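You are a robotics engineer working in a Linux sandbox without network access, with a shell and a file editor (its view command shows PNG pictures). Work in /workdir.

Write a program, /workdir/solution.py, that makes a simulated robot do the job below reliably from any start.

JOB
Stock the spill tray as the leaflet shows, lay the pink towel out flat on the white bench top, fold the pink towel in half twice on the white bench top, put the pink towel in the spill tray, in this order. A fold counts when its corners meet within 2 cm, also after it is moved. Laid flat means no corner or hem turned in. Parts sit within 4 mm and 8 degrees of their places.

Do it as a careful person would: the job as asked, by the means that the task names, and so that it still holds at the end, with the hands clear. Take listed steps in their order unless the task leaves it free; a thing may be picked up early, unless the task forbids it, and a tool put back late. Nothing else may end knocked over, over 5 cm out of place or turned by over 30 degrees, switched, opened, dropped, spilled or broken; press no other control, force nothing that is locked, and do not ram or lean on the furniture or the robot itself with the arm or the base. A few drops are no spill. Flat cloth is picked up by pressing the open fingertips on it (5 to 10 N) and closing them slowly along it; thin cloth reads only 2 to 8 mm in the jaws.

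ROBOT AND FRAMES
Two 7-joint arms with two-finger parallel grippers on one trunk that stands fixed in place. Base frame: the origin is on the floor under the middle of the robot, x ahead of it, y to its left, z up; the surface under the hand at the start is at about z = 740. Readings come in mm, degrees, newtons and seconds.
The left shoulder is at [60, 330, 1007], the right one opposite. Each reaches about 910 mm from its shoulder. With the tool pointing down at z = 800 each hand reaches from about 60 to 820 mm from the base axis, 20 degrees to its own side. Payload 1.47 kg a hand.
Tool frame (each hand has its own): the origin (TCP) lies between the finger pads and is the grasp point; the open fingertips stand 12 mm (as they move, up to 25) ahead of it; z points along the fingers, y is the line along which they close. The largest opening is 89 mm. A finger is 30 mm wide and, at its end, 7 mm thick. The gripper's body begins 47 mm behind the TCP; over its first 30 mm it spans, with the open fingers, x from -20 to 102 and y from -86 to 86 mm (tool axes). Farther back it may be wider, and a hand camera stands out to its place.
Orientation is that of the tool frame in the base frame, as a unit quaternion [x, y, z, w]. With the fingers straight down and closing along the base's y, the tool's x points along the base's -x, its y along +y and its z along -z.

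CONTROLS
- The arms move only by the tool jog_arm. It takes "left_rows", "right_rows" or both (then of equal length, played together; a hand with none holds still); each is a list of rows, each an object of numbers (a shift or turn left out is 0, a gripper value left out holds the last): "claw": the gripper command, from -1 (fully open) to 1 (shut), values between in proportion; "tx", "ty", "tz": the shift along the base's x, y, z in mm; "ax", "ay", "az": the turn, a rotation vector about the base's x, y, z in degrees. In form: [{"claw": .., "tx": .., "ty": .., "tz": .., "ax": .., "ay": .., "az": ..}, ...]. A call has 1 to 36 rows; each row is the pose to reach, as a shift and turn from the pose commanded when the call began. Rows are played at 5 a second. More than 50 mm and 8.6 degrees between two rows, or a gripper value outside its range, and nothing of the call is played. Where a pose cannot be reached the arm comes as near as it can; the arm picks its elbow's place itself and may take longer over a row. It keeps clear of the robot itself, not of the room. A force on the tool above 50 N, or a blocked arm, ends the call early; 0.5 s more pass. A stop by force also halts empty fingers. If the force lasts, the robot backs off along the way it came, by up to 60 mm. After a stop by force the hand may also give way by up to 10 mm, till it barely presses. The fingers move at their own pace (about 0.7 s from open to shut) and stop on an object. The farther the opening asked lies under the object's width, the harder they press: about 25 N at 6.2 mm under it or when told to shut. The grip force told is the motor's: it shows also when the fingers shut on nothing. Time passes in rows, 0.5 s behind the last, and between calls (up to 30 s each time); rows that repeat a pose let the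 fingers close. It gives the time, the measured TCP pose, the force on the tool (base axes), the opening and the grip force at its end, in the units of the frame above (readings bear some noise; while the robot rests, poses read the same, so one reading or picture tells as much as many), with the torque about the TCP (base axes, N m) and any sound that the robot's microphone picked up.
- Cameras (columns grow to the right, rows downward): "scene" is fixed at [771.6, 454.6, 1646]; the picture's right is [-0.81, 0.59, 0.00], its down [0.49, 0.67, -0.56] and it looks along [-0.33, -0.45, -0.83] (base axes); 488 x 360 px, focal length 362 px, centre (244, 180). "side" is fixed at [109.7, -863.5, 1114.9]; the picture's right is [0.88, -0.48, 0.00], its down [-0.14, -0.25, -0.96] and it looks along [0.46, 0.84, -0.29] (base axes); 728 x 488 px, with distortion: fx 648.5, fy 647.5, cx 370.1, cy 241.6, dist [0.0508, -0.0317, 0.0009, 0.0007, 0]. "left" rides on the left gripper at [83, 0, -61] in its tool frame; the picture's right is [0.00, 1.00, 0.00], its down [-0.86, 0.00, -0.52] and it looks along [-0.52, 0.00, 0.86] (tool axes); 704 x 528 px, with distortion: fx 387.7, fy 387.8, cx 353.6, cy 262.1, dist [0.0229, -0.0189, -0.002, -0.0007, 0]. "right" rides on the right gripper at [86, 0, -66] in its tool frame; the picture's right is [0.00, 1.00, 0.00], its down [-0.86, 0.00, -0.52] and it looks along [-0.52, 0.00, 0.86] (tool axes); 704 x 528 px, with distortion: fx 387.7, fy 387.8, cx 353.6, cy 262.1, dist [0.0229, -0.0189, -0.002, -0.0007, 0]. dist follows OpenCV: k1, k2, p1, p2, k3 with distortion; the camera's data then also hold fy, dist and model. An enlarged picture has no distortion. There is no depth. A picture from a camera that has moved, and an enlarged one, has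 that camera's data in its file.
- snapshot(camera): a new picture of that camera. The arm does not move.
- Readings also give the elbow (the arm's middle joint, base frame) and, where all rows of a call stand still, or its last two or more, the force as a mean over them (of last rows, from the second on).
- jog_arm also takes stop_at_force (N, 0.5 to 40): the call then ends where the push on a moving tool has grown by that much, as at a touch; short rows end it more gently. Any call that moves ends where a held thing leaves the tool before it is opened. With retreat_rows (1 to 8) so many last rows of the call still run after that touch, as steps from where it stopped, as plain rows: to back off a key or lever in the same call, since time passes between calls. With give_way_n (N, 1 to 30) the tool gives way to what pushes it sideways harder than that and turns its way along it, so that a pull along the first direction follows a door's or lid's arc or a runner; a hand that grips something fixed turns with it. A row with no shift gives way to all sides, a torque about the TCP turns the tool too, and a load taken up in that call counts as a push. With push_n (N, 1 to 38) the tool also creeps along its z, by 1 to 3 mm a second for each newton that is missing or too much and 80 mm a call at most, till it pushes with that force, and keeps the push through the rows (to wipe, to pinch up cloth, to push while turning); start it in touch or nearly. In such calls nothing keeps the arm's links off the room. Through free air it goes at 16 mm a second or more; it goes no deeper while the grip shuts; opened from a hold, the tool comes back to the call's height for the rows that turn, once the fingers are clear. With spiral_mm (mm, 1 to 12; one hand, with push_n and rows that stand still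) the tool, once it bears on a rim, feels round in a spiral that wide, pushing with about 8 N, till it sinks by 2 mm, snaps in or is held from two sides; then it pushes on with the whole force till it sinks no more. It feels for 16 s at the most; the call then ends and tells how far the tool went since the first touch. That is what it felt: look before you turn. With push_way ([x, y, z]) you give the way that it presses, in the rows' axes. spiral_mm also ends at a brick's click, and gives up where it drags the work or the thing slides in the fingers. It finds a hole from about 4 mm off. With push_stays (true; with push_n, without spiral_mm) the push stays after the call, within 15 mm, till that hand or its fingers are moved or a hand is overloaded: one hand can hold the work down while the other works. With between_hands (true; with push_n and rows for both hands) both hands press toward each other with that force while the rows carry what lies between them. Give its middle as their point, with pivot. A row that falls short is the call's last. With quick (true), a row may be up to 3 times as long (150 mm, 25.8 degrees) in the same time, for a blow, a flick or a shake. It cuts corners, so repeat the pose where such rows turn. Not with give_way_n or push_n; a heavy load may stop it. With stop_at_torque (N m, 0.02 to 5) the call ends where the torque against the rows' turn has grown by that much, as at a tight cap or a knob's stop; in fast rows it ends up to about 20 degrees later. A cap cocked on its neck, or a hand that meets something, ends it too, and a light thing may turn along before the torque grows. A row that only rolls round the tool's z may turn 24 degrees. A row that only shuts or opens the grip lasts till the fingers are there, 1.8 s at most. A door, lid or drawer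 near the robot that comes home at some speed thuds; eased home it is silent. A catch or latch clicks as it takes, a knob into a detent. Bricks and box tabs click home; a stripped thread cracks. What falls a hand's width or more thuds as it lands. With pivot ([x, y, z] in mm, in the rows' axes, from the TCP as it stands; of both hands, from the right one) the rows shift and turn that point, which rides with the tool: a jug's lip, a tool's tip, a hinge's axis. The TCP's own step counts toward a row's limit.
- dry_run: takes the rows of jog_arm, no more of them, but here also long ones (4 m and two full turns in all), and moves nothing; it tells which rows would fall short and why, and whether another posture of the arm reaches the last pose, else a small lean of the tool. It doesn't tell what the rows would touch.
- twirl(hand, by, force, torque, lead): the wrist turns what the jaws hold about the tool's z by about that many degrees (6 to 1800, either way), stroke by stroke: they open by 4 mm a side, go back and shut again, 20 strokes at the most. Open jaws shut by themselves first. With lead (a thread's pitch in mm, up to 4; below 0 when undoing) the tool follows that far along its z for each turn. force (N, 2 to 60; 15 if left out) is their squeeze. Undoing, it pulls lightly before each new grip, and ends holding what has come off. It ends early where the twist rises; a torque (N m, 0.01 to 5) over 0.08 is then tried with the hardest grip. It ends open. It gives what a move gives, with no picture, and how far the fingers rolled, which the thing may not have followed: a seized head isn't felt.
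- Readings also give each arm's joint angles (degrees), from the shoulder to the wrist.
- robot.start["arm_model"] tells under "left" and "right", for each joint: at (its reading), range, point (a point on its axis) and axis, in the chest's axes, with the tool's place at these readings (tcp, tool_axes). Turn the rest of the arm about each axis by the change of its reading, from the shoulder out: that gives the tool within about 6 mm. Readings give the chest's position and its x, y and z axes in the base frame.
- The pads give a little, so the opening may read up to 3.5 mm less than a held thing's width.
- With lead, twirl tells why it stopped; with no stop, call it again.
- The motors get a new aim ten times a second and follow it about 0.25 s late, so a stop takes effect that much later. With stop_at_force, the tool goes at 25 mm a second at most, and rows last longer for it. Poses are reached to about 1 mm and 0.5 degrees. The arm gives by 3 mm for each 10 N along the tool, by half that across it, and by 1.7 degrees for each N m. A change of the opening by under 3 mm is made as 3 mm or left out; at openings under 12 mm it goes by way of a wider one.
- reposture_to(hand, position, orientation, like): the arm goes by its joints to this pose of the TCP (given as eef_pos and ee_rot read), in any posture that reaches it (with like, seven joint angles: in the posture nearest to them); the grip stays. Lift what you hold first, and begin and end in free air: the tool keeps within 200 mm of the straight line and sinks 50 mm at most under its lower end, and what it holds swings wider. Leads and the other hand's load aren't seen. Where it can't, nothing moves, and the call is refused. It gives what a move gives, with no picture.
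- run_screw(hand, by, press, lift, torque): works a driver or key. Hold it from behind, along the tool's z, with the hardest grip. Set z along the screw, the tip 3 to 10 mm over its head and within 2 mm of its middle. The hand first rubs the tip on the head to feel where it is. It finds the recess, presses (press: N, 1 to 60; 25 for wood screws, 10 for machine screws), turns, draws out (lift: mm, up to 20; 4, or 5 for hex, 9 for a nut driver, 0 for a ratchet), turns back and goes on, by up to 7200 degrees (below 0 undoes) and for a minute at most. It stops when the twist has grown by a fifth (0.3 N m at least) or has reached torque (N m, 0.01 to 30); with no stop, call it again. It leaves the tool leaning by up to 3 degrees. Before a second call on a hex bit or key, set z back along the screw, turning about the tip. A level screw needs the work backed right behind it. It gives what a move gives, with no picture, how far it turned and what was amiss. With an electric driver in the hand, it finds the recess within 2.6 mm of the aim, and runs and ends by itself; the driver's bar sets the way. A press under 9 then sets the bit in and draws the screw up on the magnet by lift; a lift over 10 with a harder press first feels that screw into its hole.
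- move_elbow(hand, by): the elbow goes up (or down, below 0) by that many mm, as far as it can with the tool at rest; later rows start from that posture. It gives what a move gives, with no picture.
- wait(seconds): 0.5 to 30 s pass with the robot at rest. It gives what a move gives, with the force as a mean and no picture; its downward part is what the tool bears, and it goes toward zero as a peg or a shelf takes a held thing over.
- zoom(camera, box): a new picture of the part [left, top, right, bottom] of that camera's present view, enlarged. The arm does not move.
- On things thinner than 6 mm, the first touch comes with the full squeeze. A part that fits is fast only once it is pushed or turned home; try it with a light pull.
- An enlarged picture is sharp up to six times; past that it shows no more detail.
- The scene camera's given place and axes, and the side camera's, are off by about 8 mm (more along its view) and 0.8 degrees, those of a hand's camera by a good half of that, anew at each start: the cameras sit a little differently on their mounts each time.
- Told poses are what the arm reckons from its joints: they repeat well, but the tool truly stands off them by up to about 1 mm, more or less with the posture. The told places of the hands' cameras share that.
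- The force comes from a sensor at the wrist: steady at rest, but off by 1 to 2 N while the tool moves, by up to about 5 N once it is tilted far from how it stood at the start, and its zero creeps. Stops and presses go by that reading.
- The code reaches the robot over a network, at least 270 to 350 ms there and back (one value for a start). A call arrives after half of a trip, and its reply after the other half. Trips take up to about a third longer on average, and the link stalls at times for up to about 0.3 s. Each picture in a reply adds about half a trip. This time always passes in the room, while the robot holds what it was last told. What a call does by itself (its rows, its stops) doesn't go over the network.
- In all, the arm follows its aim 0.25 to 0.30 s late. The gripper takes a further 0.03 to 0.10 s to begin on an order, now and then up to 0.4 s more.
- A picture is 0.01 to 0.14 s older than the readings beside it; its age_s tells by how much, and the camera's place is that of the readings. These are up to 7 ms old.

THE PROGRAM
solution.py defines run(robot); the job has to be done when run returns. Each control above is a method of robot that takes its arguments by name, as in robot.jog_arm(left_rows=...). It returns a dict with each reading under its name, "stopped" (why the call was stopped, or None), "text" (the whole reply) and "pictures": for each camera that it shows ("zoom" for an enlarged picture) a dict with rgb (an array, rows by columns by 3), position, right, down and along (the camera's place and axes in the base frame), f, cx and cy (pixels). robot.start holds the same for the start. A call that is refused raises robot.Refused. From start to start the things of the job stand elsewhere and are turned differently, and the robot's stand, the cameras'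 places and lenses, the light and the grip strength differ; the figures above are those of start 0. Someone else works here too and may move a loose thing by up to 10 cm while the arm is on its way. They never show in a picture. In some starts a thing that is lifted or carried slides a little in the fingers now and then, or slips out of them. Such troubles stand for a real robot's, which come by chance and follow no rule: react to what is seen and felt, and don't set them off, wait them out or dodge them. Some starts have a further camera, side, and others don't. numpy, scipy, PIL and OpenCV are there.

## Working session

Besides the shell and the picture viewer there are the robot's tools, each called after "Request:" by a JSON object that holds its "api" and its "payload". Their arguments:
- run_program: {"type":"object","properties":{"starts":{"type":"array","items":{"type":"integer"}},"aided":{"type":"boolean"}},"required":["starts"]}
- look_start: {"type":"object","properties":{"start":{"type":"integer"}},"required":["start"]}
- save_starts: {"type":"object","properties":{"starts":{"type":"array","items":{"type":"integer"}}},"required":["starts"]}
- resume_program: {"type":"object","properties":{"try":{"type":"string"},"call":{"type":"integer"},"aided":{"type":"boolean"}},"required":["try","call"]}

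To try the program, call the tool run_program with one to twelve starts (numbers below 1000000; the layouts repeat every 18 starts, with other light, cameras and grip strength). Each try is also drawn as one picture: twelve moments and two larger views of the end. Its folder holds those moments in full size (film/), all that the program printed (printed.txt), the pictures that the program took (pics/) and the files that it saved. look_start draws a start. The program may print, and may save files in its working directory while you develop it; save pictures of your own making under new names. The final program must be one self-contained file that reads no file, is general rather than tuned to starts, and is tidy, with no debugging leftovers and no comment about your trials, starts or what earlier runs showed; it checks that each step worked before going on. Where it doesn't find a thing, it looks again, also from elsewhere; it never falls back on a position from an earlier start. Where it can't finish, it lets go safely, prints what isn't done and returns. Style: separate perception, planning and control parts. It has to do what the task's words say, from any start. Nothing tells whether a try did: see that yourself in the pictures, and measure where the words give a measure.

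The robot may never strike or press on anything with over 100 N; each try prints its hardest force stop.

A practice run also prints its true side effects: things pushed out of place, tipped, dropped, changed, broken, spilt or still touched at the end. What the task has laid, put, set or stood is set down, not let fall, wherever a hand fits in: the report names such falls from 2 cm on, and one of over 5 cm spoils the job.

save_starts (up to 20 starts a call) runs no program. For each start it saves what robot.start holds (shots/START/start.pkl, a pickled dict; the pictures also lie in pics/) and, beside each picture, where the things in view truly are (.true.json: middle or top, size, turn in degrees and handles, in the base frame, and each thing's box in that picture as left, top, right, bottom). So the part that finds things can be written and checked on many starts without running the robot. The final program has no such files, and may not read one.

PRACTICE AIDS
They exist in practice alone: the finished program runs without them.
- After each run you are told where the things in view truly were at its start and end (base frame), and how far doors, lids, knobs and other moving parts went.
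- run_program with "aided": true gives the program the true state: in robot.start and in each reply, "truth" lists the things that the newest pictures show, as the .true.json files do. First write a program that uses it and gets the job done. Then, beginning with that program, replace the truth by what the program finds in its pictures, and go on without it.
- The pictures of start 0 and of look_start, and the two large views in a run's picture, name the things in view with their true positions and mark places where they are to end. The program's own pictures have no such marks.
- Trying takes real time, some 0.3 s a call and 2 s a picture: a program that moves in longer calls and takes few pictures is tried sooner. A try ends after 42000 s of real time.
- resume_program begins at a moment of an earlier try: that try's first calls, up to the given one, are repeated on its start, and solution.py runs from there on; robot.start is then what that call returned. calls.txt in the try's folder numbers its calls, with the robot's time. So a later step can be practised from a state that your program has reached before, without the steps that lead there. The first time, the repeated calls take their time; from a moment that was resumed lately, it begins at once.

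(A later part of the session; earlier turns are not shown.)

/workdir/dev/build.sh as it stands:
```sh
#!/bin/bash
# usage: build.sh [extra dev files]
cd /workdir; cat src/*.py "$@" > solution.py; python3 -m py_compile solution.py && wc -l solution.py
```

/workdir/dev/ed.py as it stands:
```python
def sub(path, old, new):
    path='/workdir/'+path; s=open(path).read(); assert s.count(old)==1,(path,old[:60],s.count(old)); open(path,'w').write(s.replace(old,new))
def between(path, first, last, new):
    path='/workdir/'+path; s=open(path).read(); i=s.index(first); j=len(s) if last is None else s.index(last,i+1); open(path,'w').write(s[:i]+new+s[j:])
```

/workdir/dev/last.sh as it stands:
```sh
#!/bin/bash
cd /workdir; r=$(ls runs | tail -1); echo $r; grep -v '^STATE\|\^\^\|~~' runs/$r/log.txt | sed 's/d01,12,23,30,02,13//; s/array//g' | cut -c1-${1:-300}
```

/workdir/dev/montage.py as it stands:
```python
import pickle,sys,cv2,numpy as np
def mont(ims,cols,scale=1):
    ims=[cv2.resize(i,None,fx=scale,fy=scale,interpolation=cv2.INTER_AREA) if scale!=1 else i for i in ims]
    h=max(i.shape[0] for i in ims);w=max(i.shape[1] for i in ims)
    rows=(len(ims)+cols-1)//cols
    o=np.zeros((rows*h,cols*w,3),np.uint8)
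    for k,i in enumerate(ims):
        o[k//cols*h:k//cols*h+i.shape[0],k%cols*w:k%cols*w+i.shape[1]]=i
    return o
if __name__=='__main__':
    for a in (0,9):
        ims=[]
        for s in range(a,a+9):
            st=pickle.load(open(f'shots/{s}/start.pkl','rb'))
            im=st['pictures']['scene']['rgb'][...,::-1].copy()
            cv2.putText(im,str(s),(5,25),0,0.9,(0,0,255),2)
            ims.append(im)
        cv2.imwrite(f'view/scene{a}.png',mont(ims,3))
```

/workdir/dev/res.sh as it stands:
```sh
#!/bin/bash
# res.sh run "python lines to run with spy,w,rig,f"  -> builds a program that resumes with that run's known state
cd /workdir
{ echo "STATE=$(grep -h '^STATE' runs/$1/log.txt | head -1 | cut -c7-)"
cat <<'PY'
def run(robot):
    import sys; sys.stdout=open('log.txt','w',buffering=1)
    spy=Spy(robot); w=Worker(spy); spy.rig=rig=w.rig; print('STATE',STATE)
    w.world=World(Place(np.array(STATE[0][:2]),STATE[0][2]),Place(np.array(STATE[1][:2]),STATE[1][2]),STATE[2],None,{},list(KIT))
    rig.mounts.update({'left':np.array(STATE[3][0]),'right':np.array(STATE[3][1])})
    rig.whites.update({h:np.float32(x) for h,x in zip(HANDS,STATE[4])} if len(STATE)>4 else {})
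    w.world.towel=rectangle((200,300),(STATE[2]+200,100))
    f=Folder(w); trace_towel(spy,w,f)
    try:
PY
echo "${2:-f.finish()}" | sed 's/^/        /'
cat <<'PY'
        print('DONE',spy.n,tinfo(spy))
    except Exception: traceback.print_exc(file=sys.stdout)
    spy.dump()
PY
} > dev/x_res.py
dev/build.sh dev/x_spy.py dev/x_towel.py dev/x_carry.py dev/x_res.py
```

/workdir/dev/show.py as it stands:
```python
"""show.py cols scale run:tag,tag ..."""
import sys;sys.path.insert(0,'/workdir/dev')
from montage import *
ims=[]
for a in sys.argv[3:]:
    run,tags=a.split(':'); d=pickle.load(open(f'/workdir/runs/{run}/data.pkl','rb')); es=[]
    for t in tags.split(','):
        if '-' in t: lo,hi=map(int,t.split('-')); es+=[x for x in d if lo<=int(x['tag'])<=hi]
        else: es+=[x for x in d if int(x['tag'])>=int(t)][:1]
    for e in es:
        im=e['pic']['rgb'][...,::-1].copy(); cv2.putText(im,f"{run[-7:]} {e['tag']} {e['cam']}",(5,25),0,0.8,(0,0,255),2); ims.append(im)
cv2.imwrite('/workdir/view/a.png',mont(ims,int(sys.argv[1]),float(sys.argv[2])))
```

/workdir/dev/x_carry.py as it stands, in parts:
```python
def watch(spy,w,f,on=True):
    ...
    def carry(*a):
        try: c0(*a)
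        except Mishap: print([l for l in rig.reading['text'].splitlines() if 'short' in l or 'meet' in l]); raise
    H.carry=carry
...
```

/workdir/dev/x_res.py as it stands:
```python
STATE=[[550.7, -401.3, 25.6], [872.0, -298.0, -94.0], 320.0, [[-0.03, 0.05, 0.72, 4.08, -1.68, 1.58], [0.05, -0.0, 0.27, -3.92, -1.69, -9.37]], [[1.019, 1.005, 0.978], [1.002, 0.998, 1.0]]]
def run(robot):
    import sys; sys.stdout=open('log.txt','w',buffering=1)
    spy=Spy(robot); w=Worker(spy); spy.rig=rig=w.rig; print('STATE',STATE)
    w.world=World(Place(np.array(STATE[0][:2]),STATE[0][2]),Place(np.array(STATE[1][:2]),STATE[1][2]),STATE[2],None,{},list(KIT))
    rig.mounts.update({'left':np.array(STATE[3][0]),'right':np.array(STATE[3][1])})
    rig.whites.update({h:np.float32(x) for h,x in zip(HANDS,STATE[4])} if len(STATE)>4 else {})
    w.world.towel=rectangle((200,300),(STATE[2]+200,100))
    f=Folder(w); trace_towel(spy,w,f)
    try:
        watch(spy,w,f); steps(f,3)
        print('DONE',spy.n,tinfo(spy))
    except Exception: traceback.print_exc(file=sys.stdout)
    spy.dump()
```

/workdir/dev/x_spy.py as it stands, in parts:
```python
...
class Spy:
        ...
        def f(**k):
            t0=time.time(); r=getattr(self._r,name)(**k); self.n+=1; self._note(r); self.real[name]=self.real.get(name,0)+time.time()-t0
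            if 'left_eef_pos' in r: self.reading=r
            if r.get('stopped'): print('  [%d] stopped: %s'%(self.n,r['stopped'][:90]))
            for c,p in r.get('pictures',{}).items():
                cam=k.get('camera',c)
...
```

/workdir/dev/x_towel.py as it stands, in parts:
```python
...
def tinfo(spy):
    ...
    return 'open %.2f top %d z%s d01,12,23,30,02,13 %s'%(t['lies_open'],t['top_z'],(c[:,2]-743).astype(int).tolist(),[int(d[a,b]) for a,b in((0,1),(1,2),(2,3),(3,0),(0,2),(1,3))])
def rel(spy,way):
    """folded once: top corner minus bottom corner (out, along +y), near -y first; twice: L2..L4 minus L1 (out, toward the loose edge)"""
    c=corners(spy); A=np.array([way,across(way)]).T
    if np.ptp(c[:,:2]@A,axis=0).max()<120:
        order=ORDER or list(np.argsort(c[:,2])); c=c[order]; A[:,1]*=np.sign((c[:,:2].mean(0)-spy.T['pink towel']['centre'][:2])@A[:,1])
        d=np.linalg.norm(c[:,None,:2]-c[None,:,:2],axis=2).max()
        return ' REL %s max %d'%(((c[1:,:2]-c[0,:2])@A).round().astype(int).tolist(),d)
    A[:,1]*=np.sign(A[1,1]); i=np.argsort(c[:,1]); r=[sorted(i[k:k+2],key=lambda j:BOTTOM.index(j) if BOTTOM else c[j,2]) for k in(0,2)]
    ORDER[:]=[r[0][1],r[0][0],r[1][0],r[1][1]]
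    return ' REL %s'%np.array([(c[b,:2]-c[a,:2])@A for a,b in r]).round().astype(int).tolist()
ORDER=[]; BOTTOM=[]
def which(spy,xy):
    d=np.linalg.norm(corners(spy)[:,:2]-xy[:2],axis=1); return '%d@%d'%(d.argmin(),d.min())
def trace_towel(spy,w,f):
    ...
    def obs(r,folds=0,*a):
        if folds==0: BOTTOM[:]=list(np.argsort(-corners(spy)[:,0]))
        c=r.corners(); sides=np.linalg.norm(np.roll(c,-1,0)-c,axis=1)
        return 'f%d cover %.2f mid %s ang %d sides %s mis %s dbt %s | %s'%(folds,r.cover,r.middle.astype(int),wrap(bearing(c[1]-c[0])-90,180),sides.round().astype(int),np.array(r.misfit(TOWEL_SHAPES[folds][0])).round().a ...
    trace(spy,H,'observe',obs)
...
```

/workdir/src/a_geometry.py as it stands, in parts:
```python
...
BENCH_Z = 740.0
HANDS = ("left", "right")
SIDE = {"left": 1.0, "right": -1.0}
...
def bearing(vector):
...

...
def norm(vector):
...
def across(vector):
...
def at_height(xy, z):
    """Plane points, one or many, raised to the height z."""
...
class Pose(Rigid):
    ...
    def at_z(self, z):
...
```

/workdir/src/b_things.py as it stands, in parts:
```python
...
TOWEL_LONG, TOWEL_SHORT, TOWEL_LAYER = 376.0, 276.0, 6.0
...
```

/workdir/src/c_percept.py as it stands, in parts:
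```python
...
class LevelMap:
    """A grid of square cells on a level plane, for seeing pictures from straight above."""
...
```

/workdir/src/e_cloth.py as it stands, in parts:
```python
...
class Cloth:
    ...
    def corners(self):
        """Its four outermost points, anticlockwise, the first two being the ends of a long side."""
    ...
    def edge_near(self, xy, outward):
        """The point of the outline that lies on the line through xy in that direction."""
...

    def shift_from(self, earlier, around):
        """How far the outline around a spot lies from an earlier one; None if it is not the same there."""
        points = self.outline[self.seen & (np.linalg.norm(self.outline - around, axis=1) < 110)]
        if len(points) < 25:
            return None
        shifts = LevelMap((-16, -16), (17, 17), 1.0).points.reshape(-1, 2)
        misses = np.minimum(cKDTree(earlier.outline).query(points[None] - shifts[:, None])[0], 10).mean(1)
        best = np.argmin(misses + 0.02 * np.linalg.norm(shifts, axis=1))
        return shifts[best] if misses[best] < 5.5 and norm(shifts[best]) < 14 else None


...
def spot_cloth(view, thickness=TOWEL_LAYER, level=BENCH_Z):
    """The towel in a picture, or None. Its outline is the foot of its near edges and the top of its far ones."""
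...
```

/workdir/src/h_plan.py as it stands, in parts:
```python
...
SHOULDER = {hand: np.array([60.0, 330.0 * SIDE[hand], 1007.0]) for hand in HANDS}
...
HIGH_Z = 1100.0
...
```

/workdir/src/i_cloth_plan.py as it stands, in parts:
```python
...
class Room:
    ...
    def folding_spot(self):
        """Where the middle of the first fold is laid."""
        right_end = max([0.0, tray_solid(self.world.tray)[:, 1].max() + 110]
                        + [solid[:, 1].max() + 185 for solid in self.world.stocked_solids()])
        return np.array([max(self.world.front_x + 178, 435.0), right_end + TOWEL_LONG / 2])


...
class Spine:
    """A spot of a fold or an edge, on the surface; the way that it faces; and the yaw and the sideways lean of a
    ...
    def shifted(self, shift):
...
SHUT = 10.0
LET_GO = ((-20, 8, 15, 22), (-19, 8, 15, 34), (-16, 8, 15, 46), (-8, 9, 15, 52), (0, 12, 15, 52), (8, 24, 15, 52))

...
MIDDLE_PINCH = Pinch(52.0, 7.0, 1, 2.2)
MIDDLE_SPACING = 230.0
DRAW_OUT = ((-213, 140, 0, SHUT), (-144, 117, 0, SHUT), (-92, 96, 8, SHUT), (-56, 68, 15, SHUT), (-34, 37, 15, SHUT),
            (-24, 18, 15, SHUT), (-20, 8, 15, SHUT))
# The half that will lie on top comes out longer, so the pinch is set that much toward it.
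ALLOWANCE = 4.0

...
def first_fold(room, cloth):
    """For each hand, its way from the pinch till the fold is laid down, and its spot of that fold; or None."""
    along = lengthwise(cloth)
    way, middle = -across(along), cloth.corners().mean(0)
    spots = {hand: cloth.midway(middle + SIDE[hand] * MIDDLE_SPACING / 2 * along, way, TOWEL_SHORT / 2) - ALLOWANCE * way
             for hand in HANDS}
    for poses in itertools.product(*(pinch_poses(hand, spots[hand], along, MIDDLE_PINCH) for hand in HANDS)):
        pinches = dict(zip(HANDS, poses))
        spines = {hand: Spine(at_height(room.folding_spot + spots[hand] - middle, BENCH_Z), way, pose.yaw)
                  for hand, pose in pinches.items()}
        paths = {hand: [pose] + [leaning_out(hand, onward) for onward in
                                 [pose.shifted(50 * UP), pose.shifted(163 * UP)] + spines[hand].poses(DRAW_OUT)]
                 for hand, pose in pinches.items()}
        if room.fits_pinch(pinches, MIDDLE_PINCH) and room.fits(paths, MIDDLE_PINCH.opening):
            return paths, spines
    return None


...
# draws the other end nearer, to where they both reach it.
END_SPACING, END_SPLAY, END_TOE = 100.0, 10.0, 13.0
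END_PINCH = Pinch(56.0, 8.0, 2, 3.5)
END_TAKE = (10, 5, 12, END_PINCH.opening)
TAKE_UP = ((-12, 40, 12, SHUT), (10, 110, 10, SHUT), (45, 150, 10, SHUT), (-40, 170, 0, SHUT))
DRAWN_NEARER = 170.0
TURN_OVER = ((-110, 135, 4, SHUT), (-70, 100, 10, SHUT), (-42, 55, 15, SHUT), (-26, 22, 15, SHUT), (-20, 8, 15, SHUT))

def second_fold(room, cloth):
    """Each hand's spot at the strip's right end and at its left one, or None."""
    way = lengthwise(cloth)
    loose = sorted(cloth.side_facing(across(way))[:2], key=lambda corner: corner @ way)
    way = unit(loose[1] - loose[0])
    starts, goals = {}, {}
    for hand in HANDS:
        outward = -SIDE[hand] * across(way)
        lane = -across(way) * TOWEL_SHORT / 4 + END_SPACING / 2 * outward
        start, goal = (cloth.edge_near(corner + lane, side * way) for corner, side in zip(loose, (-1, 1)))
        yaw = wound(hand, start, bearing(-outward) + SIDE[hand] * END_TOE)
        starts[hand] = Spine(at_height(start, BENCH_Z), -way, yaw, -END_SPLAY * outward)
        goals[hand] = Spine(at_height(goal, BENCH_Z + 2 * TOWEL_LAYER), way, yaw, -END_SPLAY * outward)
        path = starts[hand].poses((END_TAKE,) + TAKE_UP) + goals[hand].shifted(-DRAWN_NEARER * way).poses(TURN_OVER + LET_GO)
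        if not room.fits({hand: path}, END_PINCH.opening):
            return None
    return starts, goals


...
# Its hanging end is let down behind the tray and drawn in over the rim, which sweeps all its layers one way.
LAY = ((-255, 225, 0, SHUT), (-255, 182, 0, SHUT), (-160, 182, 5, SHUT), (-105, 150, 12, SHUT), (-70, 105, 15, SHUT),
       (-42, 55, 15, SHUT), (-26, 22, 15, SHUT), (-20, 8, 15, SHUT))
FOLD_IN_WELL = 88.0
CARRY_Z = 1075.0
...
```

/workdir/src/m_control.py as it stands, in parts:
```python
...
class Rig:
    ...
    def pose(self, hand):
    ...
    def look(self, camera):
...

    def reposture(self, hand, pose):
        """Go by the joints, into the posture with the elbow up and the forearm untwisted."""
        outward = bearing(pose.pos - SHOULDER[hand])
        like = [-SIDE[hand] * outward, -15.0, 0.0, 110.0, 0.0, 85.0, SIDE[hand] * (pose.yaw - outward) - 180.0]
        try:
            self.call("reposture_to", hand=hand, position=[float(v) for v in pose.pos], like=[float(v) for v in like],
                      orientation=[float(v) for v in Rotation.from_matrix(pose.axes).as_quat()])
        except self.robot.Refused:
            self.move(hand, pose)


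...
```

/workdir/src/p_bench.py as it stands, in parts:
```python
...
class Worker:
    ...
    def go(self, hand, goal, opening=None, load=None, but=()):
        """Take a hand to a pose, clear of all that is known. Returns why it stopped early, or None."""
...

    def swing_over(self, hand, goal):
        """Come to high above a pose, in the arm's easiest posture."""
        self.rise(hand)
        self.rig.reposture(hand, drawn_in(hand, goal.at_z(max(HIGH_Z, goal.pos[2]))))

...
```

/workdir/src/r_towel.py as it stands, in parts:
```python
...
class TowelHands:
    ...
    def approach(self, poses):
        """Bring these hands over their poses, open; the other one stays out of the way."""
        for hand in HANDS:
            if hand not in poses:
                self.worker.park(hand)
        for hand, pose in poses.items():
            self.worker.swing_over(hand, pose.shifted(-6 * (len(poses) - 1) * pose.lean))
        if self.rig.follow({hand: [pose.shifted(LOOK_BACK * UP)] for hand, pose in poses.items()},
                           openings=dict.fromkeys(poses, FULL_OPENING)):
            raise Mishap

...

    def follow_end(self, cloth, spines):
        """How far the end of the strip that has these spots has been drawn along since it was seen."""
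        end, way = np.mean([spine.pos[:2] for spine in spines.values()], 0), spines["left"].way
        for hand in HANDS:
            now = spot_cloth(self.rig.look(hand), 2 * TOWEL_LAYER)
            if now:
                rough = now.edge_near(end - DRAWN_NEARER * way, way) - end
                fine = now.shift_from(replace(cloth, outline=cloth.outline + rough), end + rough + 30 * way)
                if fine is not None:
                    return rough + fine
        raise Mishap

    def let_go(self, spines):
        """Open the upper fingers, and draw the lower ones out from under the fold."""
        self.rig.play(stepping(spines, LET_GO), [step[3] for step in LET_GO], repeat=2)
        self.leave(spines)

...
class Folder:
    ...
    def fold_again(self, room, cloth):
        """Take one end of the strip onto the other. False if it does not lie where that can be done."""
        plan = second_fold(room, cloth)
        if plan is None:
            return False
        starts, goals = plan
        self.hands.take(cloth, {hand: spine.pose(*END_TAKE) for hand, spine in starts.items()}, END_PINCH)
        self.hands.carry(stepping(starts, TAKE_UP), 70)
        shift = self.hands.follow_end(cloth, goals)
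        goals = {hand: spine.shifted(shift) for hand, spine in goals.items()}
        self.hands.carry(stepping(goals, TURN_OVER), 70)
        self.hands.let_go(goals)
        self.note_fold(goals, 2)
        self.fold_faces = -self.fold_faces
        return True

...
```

```bash
cd /workdir && grep -h "observe f1" runs/048_start*/log.txt runs/04[0-7]_start*/log.txt | sed 's/.*sides/sides/; s/dbt.*top/top/; s/d01.*REL/REL/' ; echo; grep -h "observe f2" runs/048_start*/log.txt | sed 's/.*sides/sides/; s/dbt.*top/top/; s/d01.*REL/REL/'
```

```text
sides [381 136 376 134] mis [7 9 6] top 759 z[11, 16, 1, 1] REL [[11, 6], [-2, 2]]
sides [375 140 378 136] mis [5 6 4] top 760 z[9, 14, 0, 0] REL [[13, 5], [12, 0]]
sides [377 138 379 134] mis [7 5 1] top 760 z[13, 13, 0, 0] REL [[0, 3], [7, -1]]
sides [379 135 371 146] mis [8 7 1] top 757 z[2, 0, 7, 14] REL [[17, 8], [1, 7]]
sides [380 136 374 136] mis [5 6 3] top 757 z[0, 0, 8, 11] REL [[12, 4], [7, 0]]
sides [380 132 381 127] mis [14 11 11] top 760 z[0, 0, 14, 12] REL [[8, 13], [-8, 7]]

sides [173 128 191 138] mis [19  6  2] top 776 z[11, 6, 0, 19] REL [[2, -1], [2, -7], [-12, 2]]
sides [184 124 185 136] mis [18  6  4] top 786 z[6, 20, 31, 0] REL [[0, 11], [6, -2], [-7, -15]]
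sides [179 125 190 128] mis [17  5  1] top 780 z[10, 17, 23, 4] REL [[12, -2], [-2, -10], [-13, -14]] well -9 [-15.  -2.]
sides [195 119 172 135] mis [23 16 12] top 792 z[25, 9, 0, 47] REL [[-1, -9], [13, 3], [-10, 6]]
sides [155 138 163 114] mis [37 19  9] top 782 z[4, 5, 4, 33] REL [[-20, -18], [0, -18], [20, -4]] well -6 [ 11. -10.]
sides [185 126 185 134] mis [16  5  3] top 795 z[38, 0, 6, 26] REL [[7, 2], [14, -12], [-65, -20]]
sides [183 120 177 124] mis [22  8 17] top 775 z[20, 4, 10, 15] REL [[7, -4], [11, -22], [-6, -8]] well -14 [-9. -5.]
sides [182 140 184 137] mis [10  7  3] top 794 z[0, 37, 27, 7] REL [[0, 8], [0, 7], [-81, -5]]
sides [187 123 178 123] mis [19 10  7] top 776 z[4, 28, 18, 11] REL [[9, -4], [-3, -7], [-16, -5]] well -11 [11. -1.]
```

```bash
cd /workdir && python - <<'E'
exec(open('dev/ed.py').read())
P='src/i_cloth_plan.py'
sub(P,"END_SPACING, END_SPLAY, END_TOE = 100.0, 10.0, 13.0","END_SPACING, END_SPLAY = 100.0, 10.0")
sub(P," + SIDE[hand] * END_TOE","")
sub(P,"MIDDLE_SPACING = 230.0","MIDDLE_SPACING = 270.0")
sub('dev/x_carry.py',"print([l for l in rig.reading['text'].splitlines() if 'short' in l or 'meet' in l]); raise","print(rig.reading['text'][:1500]); raise")
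E
dev/res.sh 048_start10 "watch(spy,w,f); steps(f,3)"
```

```text
2557 solution.py
```

Request:
{"api": "resume_program", "payload": {"try": "048_start10", "call": 335, "aided": true}}

```text
start 10: the program ran to its end; ended at 892 s after 51 calls; force stops 0; side effects: spill towel is still touched; picture: runs/063_start10/film.png
truly, at the start (base frame, mm): spill tray middle [552.0, -402.0, 756.0], turned 26.0 degrees; disinfectant bottle middle [763.0, 202.0, 796.0], turned -31.0 degrees; absorbent shaker middle [660.0, 171.0, 785.0], turned 12.0 degrees; glove pack middle [433.0, 369.0, 782.0], turned -27.0 degrees; waste bag roll middle [824.0, 286.0, 787.0], turned -118.0 degrees; wipe pack middle [688.0, 39.0, 777.0], turned -21.0 degrees; pink towel middle [449.0, -66.0, 760.0], its own corners [[476.0, -41.0, 743.0], [507.0, -177.0, 743.0], [361.0, -170.0, 743.0], [433.0, -14.0, 794.0]], 32% lying open; white bench top top [678.0, -130.0, 740.0], turned -90.0 degrees; spill tray top [566.0, -433.0, 744.0], turned 26.0 degrees
truly, at the end (base frame, mm): spill tray middle [552.0, -402.0, 756.0], turned 26.0 degrees; disinfectant bottle middle [423.0, -354.0, 800.0], turned -64.0 degrees; absorbent shaker middle [472.0, -332.0, 789.0], turned -24.0 degrees; glove pack middle [517.0, -309.0, 786.0], turned -154.0 degrees; waste bag roll middle [554.0, -291.0, 791.0], turned -152.0 degrees; wipe pack middle [596.0, -272.0, 781.0], turned -65.0 degrees; pink towel middle [406.0, 98.0, 966.0], its own corners [[346.0, 68.0, 875.0], [339.0, 119.0, 891.0], [341.0, 108.0, 869.0], [342.0, 90.0, 876.0]], 7% lying open; white bench top top [678.0, -130.0, 740.0], turned -90.0 degrees; spill tray top [566.0, -433.0, 744.0], turned 26.0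 degrees
```

```bash
cd /workdir && dev/last.sh
```

```text
063_start10
  [2 t761] observe f0 cover 1.02 mid [506 133] ang 0 sides [375 273 377 276] mis [3 9 1] dbt 2.3 | open 1.00 top 747 z[2, 4, 0, 0]  [373, 275, 376, 274, 463, 464]
   has_folds 0 True
[2] AIM [[502.0, 269.0], [505.0, -1.0]]
  [10] take {'left': '3@142', 'right': '2@144'} {'l': ([0, 0], 4.8), 'r': ([0, -1], 6.0)}
  [14 t802] let_go 
  [19 t812] observe f1 cover 0.50 mid [419 187] ang 0 sides [373 136 372 137] mis [7 4 6] dbt 1.9 | open 0.50 top 755 z[0, 0, 6, 7]  [373, 6, 372, 5, 368, 377] REL [[4, 5], [4, 4]]
   has_folds 1 True
[19] AIM [[477.0, 13.0], [370.0, 12.0]]
  [27] take {'left': '1@121', 'right': '1@20'} {'l': ([-2, 1], 8.4), 'r': ([0, 1], 8.4)}
  [30 t837] follow_end (([  -9. , -141.1]), [[339.0, 223.0, 743.0], [354.0, 38.0, 904.0], [350.0, 36.0, 914.0], [336.0, 227.0, 750.0]])
   held [[339.0, 223.0, 743.0], [352.0, 191.0, 762.0], [338.0, 207.0, 772.0], [336.0, 227.0, 749.0]] [[459.0, 234.0, 752.0], [359.0, 234.0, 752.0]]
  [34 t849] let_go 
  [41 t865] observe f2 cover 0.25 mid [403 148] ang 3 sides [192 138 189 129] mis [13  6  9] dbt 1.0 | open 0.27 top 766 z[0, 20, 2, 5]  [21, 11, 28, 5, 32, 17] REL [[-11, -4], [-32, -3], [-28, 0]] max 32
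   has_folds 2 True
  [48] scoop {'r': (11.6, np.float64(6.0))}
  [49] carry LOST {'r': (10.8, ([ 408.,   96., 1064.]), ([ 721., -358.,  951.]))}
time: 892.2
left_eef_pos: [340.9, 479.5, 1100.2]
left_ee_rot: [0.985, 0.174, 0.0, 0.0]
left_ft_force: [0.4, 0.1, 0.0]
left_torque: [-0.03, 0.05, -0.01]
left_opening: 88.8
left_gripper_force: 0.1
left_joint angles: [-26.9, -30.6, -0.8, 123.3, -0.4, 87.3, -7.6]
left_elbow: [-33.1, 284.0, 1286.0]
right_eef_pos: [407.8, 95.8, 1063.8]
right_ee_rot: [-0.035, 0.999, 0.004, 0.001]
right_ft_force: [0.5, 0.3, -0.8]
right_torque: [0.02, 0.06, -0.02]
right_opening: 10.8
right_gripper_force: 24.6
right_joint angles: [175.1, -39.9, -95.1, 81.0, -39.9, 93.2, -108.6]
right_elbow: [255.0, -293.8, 1228.9]
right hand out of reach, approached as far as the arm can: row 18 (row 18: joint 1 at its end (1 is at the shoulder); short by 9.0 mm and 0.0 degrees)
right joints allow a turn about the tool's z of: [280.0, -70.0]
chest position: [0.1, 0.0, 1007.1]
chest axes: [[1.0, 0.0, 0.0], [0.0, 1.0, 0.0], [0.0, 0.0, 1.0]]
Traceback (most recent call last):
  File "solution.py", line 2554, in run
    watch(spy,w,f); steps(f,3)
  File "solution.py", line 2529, in steps
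    if not {0:f.fold_once,1:f.fold_again,2:f.put_in_tray}[f.folds](Room(f.world),cloth): print('NO PLAN'); return
  File "solution.py", line 2372, in put_in_tray
    self.hands.carry({"right": up + swinging(up[-1], down[0]) + down[:2]}, 100)
  File "solution.py", line 2522, in carry
    try: c0(*a)
  File "solution.py", line 2487, in carry
    try: c0(paths,*a)
  File "solution.py", line 2192, in carry
    raise Mishap
<run_path>.Mishap
REAL 298 {'jog_arm': 268, 'snapshot': 16, 'reposture_to': 11, 'zoom': 1} 12 pics
```

```bash
cd /workdir && sed -i "s/print(rig.reading\['text'\]\[:1500\]); raise/print([l for l in rig.reading['text'].splitlines() if 'reach' in l or 'joint ang' in l or 'ft_force' in l]); raise/" dev/x_carry.py; sed -i "s/grep -v '^STATE/grep -v '^  File\\\\|^    [a-z]\\\\|^Traceb\\\\|^STATE/" dev/last.sh; python dev/show.py 3 0.55 063_start10:29-44
```

```text
(no output)
```

View /workdir/view/a.png

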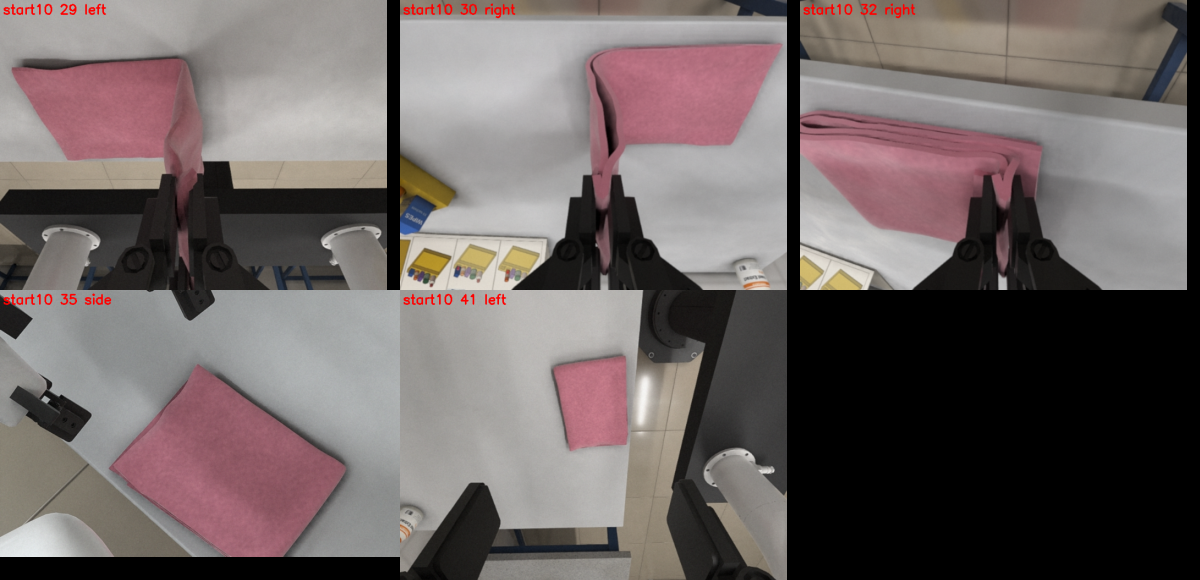

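```bash
cd /workdir && python - <<'E'
exec(open('dev/ed.py').read())
P='src/i_cloth_plan.py'
sub(P,"front_x + 178, 435.0","front_x + 190, 435.0")
sub(P,"(-40, 170, 0, SHUT))\n","(-60, 168, 0, SHUT))\n")
sub(P,"DRAWN_NEARER = 170.0\n","DRAWN_NEARER = 148.0\n# The cloth gathered in the jaws unfolds by so much as it is let go.\nGATHERED = 20.0\n")
sub(P,"Spine(at_height(goal, BENCH_Z + 2 * TOWEL_LAYER)","Spine(at_height(goal - GATHERED * way, BENCH_Z + 2 * TOWEL_LAYER)")
P='src/r_towel.py'
between(P,"    def follow_end(self","    def let_go",'''    def follow_end(self, cloth, spine):
        """How far the end of the strip that has this spot has been drawn along since it was seen."""
        end = cloth.edge_near(spine.pos[:2], spine.way)
        for hand in ("right", "left"):
            now = spot_cloth(self.rig.look(hand), 2.5 * TOWEL_LAYER)
            if now:
                rough = now.edge_near(end - DRAWN_NEARER * spine.way, spine.way) - end
                fine = now.shift_from(replace(cloth, outline=cloth.outline + rough), end + rough + 35 * spine.way, 30)
                if fine is not None:
                    return rough + fine
        raise Mishap

''')
sub(P,"self.hands.follow_end(cloth, goals)",'self.hands.follow_end(cloth, goals["right"])')
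sub(P,"pose.shifted(-6 * (len(poses) - 1) * pose.lean))","pose.shifted(-6 * (len(poses) - 1) * pose.lean), elbow_out=True)")
P='src/e_cloth.py'
sub(P,"def shift_from(self, earlier, around):","def shift_from(self, earlier, around, most=14):")
sub(P,"LevelMap((-16, -16), (17, 17), 1.0)","LevelMap((-most - 2,) * 2, (most + 3,) * 2, 1.0)")
sub(P,"norm(shifts[best]) < 14","norm(shifts[best]) < most")
P='src/p_bench.py'
sub(P,"def swing_over(self, hand, goal):","def swing_over(self, hand, goal, elbow_out=False):")
sub(P,"goal.at_z(max(HIGH_Z, goal.pos[2]))))","goal.at_z(max(HIGH_Z, goal.pos[2]))), elbow_out)")
P='src/m_control.py'
between(P,"    def reposture(self, hand, pose):","        try:",'''    def reposture(self, hand, pose, elbow_out=False):
        """Go by the joints, into the posture with the elbow up and the forearm untwisted; or with the elbow a little
        to the side, from where the arm can stretch across the bench without the shoulder coming to its stop."""
        outward = bearing(pose.pos - SHOULDER[hand])
        like = np.array([-SIDE[hand] * outward, -15, 0, 110, 0, 85, SIDE[hand] * (pose.yaw - outward) - 180])
        if elbow_out:
            like += [-75, 35, 80, 0, -20, 0, 15]
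''')
P='dev/x_towel.py'
between(P,"def rel(spy,way):","def which(",'''def rel(spy,way):
    """folded once: top corner minus bottom corner (out, along +y), near -y first; twice: L2..L4 minus L1 (out, toward the loose edge)"""
    c=corners(spy); A=np.array([way,across(way)]).T
    if np.ptp(c[:,:2]@A,axis=0).max()<120:
        order=ORDER or list(np.argsort(c[:,2])); c=c[order]; A[:,1]*=np.sign((c[:,:2].mean(0)-spy.T['pink towel']['centre'][:2])@A[:,1])
        d=np.linalg.norm(c[:,None,:2]-c[None,:,:2],axis=2).max()
        return ' REL %s z%s max %d'%(((c[1:,:2]-c[0,:2])@A).round().astype(int).tolist(),(c[:,2]-c[0,2]).astype(int).tolist(),d)
    A[:,1]*=np.sign(A[1,1]); i=np.argsort(c[:,1]); r=[sorted(i[k:k+2],key=lambda j:BOTTOM.index(j) if BOTTOM else c[j,2]) for k in(0,2)]
    ORDER[:]=[r[1][0],r[1][1],r[0][1],r[0][0]]
    return ' REL %s'%np.array([(c[b,:2]-c[a,:2])@A for a,b in r]).round().astype(int).tolist()
ORDER=[]; BOTTOM=[]
''')
sub(P,"tinfo(spy)+(rel(spy,-f.fold_faces)","tinfo(spy)[:18 if folds else 999]+(rel(spy,-f.fold_faces)")
E
dev/res.sh 048_start10 "watch(spy,w,f); steps(f,3)"
```

```text
2562 solution.py
```

Request:
{"api": "resume_program", "payload": {"try": "048_start10", "call": 335, "aided": true}}

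```text
start 10: the program ran to its end; ended at 917 s after 58 calls; force stops 0; side effects: none; picture: runs/064_start10/film.png
truly, at the start (base frame, mm): spill tray middle [552.0, -402.0, 756.0], turned 26.0 degrees; disinfectant bottle middle [763.0, 202.0, 796.0], turned -31.0 degrees; absorbent shaker middle [660.0, 171.0, 785.0], turned 12.0 degrees; glove pack middle [433.0, 369.0, 782.0], turned -27.0 degrees; waste bag roll middle [824.0, 286.0, 787.0], turned -118.0 degrees; wipe pack middle [688.0, 39.0, 777.0], turned -21.0 degrees; pink towel middle [449.0, -66.0, 760.0], its own corners [[476.0, -41.0, 743.0], [507.0, -177.0, 743.0], [361.0, -170.0, 743.0], [433.0, -14.0, 794.0]], 32% lying open; white bench top top [678.0, -130.0, 740.0], turned -90.0 degrees; spill tray top [566.0, -433.0, 744.0], turned 26.0 degrees
truly, at the end (base frame, mm): spill tray middle [552.0, -402.0, 756.0], turned 26.0 degrees; disinfectant bottle middle [423.0, -354.0, 800.0], turned -64.0 degrees; absorbent shaker middle [472.0, -332.0, 789.0], turned -24.0 degrees; glove pack middle [518.0, -309.0, 786.0], turned -154.0 degrees; waste bag roll middle [554.0, -291.0, 791.0], turned -152.0 degrees; wipe pack middle [596.0, -272.0, 781.0], turned -65.0 degrees; pink towel middle [556.0, -435.0, 756.0], its own corners [[604.0, -340.0, 747.0], [592.0, -340.0, 769.0], [615.0, -337.0, 765.0], [609.0, -337.0, 753.0]], 26% lying open; white bench top top [678.0, -130.0, 740.0], turned -90.0 degrees; spill tray top [566.0, -433.0, 744.0], turned 26.0 degrees; leaflet middle [870.0, -298.0, 873.0], turned -95.0 degrees
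```

```bash
cd /workdir && dev/last.sh
```

```text
064_start10
  [2 t761] observe f0 cover 1.02 mid [506 133] ang 0 sides [375 273 377 276] mis [3 9 1] dbt 2.3 | open 1.00 top 747 z[2, 4, 0, 0]  [373, 275, 376, 274, 463, 464]
   has_folds 0 True
[2] AIM [[502.0, 269.0], [505.0, -1.0]]
  [10] take {'left': '3@142', 'right': '2@144'} {'l': ([1, 0], 6.0), 'r': ([0, -2], 6.4)}
  [14 t801] let_go 
  [19 t812] observe f1 cover 0.51 mid [432 187] ang 0 sides [372 138 372 139] mis [7 5 5] dbt 1.7 | open 0.51 top 753  REL [[5, 3], [3, 1]]
   has_folds 1 True
[19] AIM [[488.0, 13.0], [381.0, 13.0]]
  [27] take {'left': '1@121', 'right': '1@18'} {'l': ([-3, 2], 7.2), 'r': ([1, 2], 8.8)}
  [29 t837] follow_end (([ -19.6, -144.1]), [[345.0, 227.0, 743.0], [364.0, 58.0, 902.0], [359.0, 57.0, 912.0], [341.0, 227.0, 751.0]])
   held [[343.0, 225.0, 743.0], [343.0, 183.0, 762.0], [341.0, 186.0, 774.0], [339.0, 225.0, 754.0]] [[461.0, 211.0, 752.0], [361.0, 212.0, 752.0]]
  [33 t848] let_go 
  [39 t860] observe f2 cover 0.25 mid [410 149] ang 3 sides [188 136 185 130] mis [12  7  8] dbt 3.0 | open 0.27 top 773  REL [[1, 3], [14, 5], [-1, 2]] z[0, 5, 15, 24] max 15
   has_folds 2 True
  [46] scoop {'r': (9.6, np.float64(6.7))}
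   held [[604.0, -340.0, 747.0], [590.0, -341.0, 769.0], [614.0, -337.0, 766.0], [609.0, -338.0, 753.0]] [[486.0, -470.0, 744.0]]
  [52 t907] let_go 
  [57 t916] observe f2 cover 0.24 mid [ 555 -431] ang -67 sides [177 131 192 122] mis [20 12 11] dbt 3.5 | open 0.26 top 776  REL [[6, 1], [11, -2], [-11, 5]] z[0, 6, 18, 22] max 23 well -9 [-9.  5.]
DONE 57 open 0.26 top 776 z[4, 26, 22, 10]  [12, 23, 6, 5, 11, 17]
REAL 413 {'jog_arm': 380, 'snapshot': 17, 'reposture_to': 13, 'zoom': 2} 14 pics
```

```bash
cd /workdir && python - <<'E'
exec(open('dev/ed.py').read())
P='src/i_cloth_plan.py'
between(P,"LET_GO = (","\n\n","LET_GO = ((-20, 11, 5, 22), (-19, 11, 11, 34), (-16, 10, 15, 46), (-8, 10, 15, 52), (0, 13, 15, 52), (8, 24, 15, 52))")
between(P,"DRAW_OUT = (","# The half that",'''DRAW_OUT = ((-213, 140, 0, SHUT), (-144, 117, 0, SHUT), (-92, 96, 8, SHUT), (-56, 68, 10, SHUT), (-34, 37, 10, SHUT),
            (-24, 18, 10, SHUT), (-20, 10, 10, SHUT))
''')
sub(P,"ALLOWANCE = 4.0","ALLOWANCE = 6.0")
sub(P,"GATHERED = 20.0","GATHERED = 25.0")
between(P,"TURN_OVER = (","\n\n","TURN_OVER = ((-110, 135, 4, SHUT), (-70, 100, 10, SHUT), (-42, 55, 10, SHUT), (-26, 22, 10, SHUT), (-20, 10, 10, SHUT))")
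between(P,"LAY = ((-255","FOLD_IN_WELL",'''LAY = ((-255, 225, 0, SHUT), (-255, 182, 0, SHUT), (-160, 182, -2, SHUT), (-105, 150, -2, SHUT), (-70, 105, -2, SHUT),
       (-42, 58, -2, SHUT), (-26, 28, -2, SHUT), (-20, 15, -2, SHUT))
''')
E
dev/res.sh 048_start10 "watch(spy,w,f); steps(f,3)"
```

```text
2562 solution.py
```

Request:
{"api": "resume_program", "payload": {"try": "048_start10", "call": 335, "aided": true}}

```text
start 10: the program ran to its end; ended at 917 s after 58 calls; force stops 0; side effects: none; picture: runs/065_start10/film.png
truly, at the start (base frame, mm): spill tray middle [552.0, -402.0, 756.0], turned 26.0 degrees; disinfectant bottle middle [763.0, 202.0, 796.0], turned -31.0 degrees; absorbent shaker middle [660.0, 171.0, 785.0], turned 12.0 degrees; glove pack middle [433.0, 369.0, 782.0], turned -27.0 degrees; waste bag roll middle [824.0, 286.0, 787.0], turned -118.0 degrees; wipe pack middle [688.0, 39.0, 777.0], turned -21.0 degrees; pink towel middle [449.0, -66.0, 760.0], its own corners [[476.0, -41.0, 743.0], [507.0, -177.0, 743.0], [361.0, -170.0, 743.0], [433.0, -14.0, 794.0]], 32% lying open; white bench top top [678.0, -130.0, 740.0], turned -90.0 degrees; spill tray top [566.0, -433.0, 744.0], turned 26.0 degrees
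truly, at the end (base frame, mm): spill tray middle [552.0, -402.0, 756.0], turned 26.0 degrees; disinfectant bottle middle [423.0, -354.0, 800.0], turned -64.0 degrees; absorbent shaker middle [472.0, -332.0, 789.0], turned -24.0 degrees; glove pack middle [517.0, -309.0, 786.0], turned -154.0 degrees; waste bag roll middle [554.0, -291.0, 791.0], turned -152.0 degrees; wipe pack middle [596.0, -272.0, 781.0], turned -65.0 degrees; pink towel middle [553.0, -438.0, 758.0], its own corners [[595.0, -338.0, 747.0], [580.0, -349.0, 773.0], [603.0, -344.0, 768.0], [591.0, -334.0, 753.0]], 25% lying open; white bench top top [678.0, -130.0, 740.0], turned -90.0 degrees; spill tray top [566.0, -433.0, 744.0], turned 26.0 degrees; leaflet middle [870.0, -298.0, 873.0], turned -95.0 degrees
```

```bash
cd /workdir && dev/last.sh | grep -v "AIM\|has_folds\|let_go"; python dev/show.py 3 0.55 $(ls runs | tail -1):29-39,49-60
```

```text
065_start10
  [2 t761] observe f0 cover 1.02 mid [506 133] ang 0 sides [375 273 377 276] mis [3 9 1] dbt 2.3 | open 1.00 top 747 z[2, 4, 0, 0]  [373, 275, 376, 274, 463, 464]
  [10] take {'left': '3@140', 'right': '2@142'} {'l': ([0, 0], 6.4), 'r': ([-1, -2], 6.0)}
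  [19 t812] observe f1 cover 0.50 mid [425 184] ang 2 sides [373 138 372 134] mis [7 7 6] dbt 2.1 | open 0.51 top 760  REL [[1, -3], [5, -5]]
  [27] take {'left': '1@125', 'right': '1@18'} {'l': ([-1, 1], 10.8), 'r': ([-1, 2], 8.8)}
  [29 t837] follow_end (([   0.4, -142.1]), [[352.0, 226.0, 743.0], [361.0, 53.0, 900.0], [359.0, 53.0, 910.0], [348.0, 220.0, 750.0]])
   held [[353.0, 224.0, 743.0], [354.0, 175.0, 760.0], [351.0, 177.0, 770.0], [349.0, 217.0, 752.0]] [[473.0, 209.0, 752.0], [373.0, 205.0, 752.0]]
  [39 t858] observe f2 cover 0.24 mid [419 136] ang 5 sides [192 137 174 133] mis [18  4  0] dbt 1.6 | open 0.26 top 777  REL [[-6, 4], [6, 1], [-19, 1]] z[0, 6, 21, 28] max 25
  [46] scoop {'r': (10.8, np.float64(4.4))}
   held [[595.0, -338.0, 747.0], [568.0, -353.0, 775.0], [600.0, -344.0, 768.0], [590.0, -334.0, 753.0]] [[486.0, -470.0, 744.0]]
  [57 t916] observe f2 cover 0.22 mid [ 550 -434] ang -62 sides [173 119 181 123] mis [23 10 21] dbt 7.2 | open 0.25 top 783  REL [[-2, 5], [5, -9], [-18, -3]] z[0, 6, 21, 26] max 23 well -6 [-15.   5.]
DONE 57 open 0.25 top 783 z[4, 30, 25, 10]  [18, 23, 15, 5, 10, 18]
REAL 425 {'jog_arm': 390, 'snapshot': 16, 'reposture_to': 14, 'zoom': 3} 14 pics
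```

View /workdir/view/a.png

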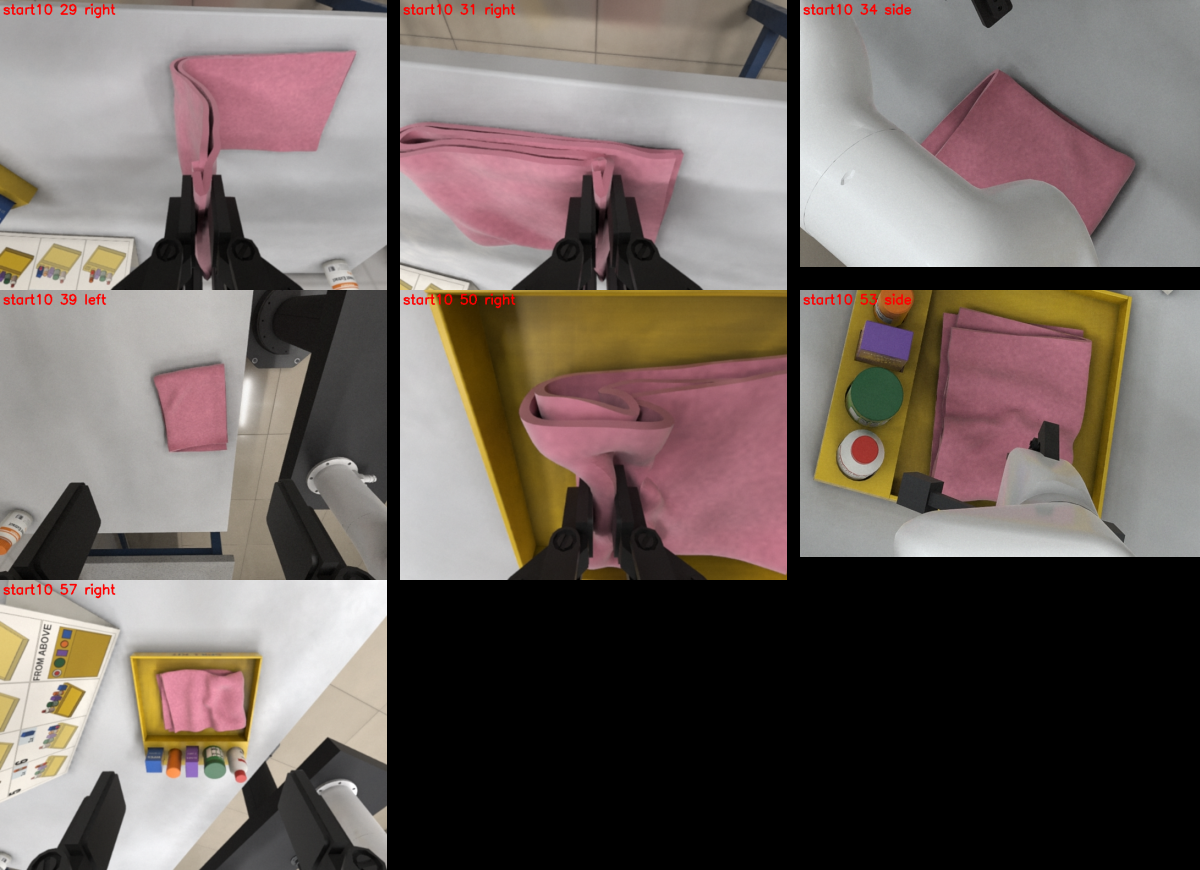

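```bash
cd /workdir && python - <<'E'
exec(open('dev/ed.py').read())
P='src/i_cloth_plan.py'
between(P,"# The half that will lie on top","\n\n",'''# The half that will lie on top comes out longer, so the pinches are set toward it. They also slant the crease a
# little, which shifts that half to the left: it lies inside the second fold, which pushes it out the other way.
ALLOWANCE = {"left": 9.0, "right": 3.0}''')
sub(P,"way, TOWEL_SHORT / 2) - ALLOWANCE * way\n             for hand in HANDS}","way, TOWEL_SHORT / 2)\n             - ALLOWANCE[hand] * way for hand in HANDS}")
sub(P,"GATHERED = 25.0","GATHERED = 21.0")
between(P,"LAY = ((-255","FOLD_IN_WELL",'''LAY = ((-255, 225, 0, SHUT), (-255, 182, 0, SHUT), (-160, 182, 0, SHUT), (-105, 150, 3, SHUT), (-70, 105, 6, SHUT),
       (-42, 58, 6, SHUT), (-26, 30, 6, SHUT), (-20, 18, 6, SHUT))
''')
E
dev/res.sh 048_start10 "watch(spy,w,f); steps(f,3)"
```

```text
2563 solution.py
```

Request:
{"api": "resume_program", "payload": {"try": "048_start10", "call": 335, "aided": true}}

```text
start 10: the program ran to its end; ended at 926 s after 58 calls; force stops 0; side effects: none; picture: runs/066_start10/film.png
truly, at the start (base frame, mm): spill tray middle [552.0, -402.0, 756.0], turned 26.0 degrees; disinfectant bottle middle [763.0, 202.0, 796.0], turned -31.0 degrees; absorbent shaker middle [660.0, 171.0, 785.0], turned 12.0 degrees; glove pack middle [433.0, 369.0, 782.0], turned -27.0 degrees; waste bag roll middle [824.0, 286.0, 787.0], turned -118.0 degrees; wipe pack middle [688.0, 39.0, 777.0], turned -21.0 degrees; pink towel middle [449.0, -66.0, 760.0], its own corners [[476.0, -41.0, 743.0], [507.0, -177.0, 743.0], [361.0, -170.0, 743.0], [433.0, -14.0, 794.0]], 32% lying open; white bench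 top top [678.0, -130.0, 740.0], turned -90.0 degrees; spill tray top [566.0, -433.0, 744.0], turned 26.0 degrees
truly, at the end (base frame, mm): spill tray middle [552.0, -402.0, 756.0], turned 26.0 degrees; disinfectant bottle middle [423.0, -354.0, 800.0], turned -64.0 degrees; absorbent shaker middle [472.0, -332.0, 789.0], turned -24.0 degrees; glove pack middle [518.0, -309.0, 786.0], turned -154.0 degrees; waste bag roll middle [554.0, -291.0, 791.0], turned -152.0 degrees; wipe pack middle [596.0, -272.0, 781.0], turned -65.0 degrees; pink towel middle [547.0, -440.0, 756.0], its own corners [[609.0, -345.0, 747.0], [573.0, -348.0, 775.0], [589.0, -339.0, 763.0], [613.0, -342.0, 754.0]], 27% lying open; white bench top top [678.0, -130.0, 740.0], turned -90.0 degrees; spill tray top [566.0, -433.0, 744.0], turned 26.0 degrees; leaflet middle [870.0, -298.0, 873.0], turned -95.0 degrees
```

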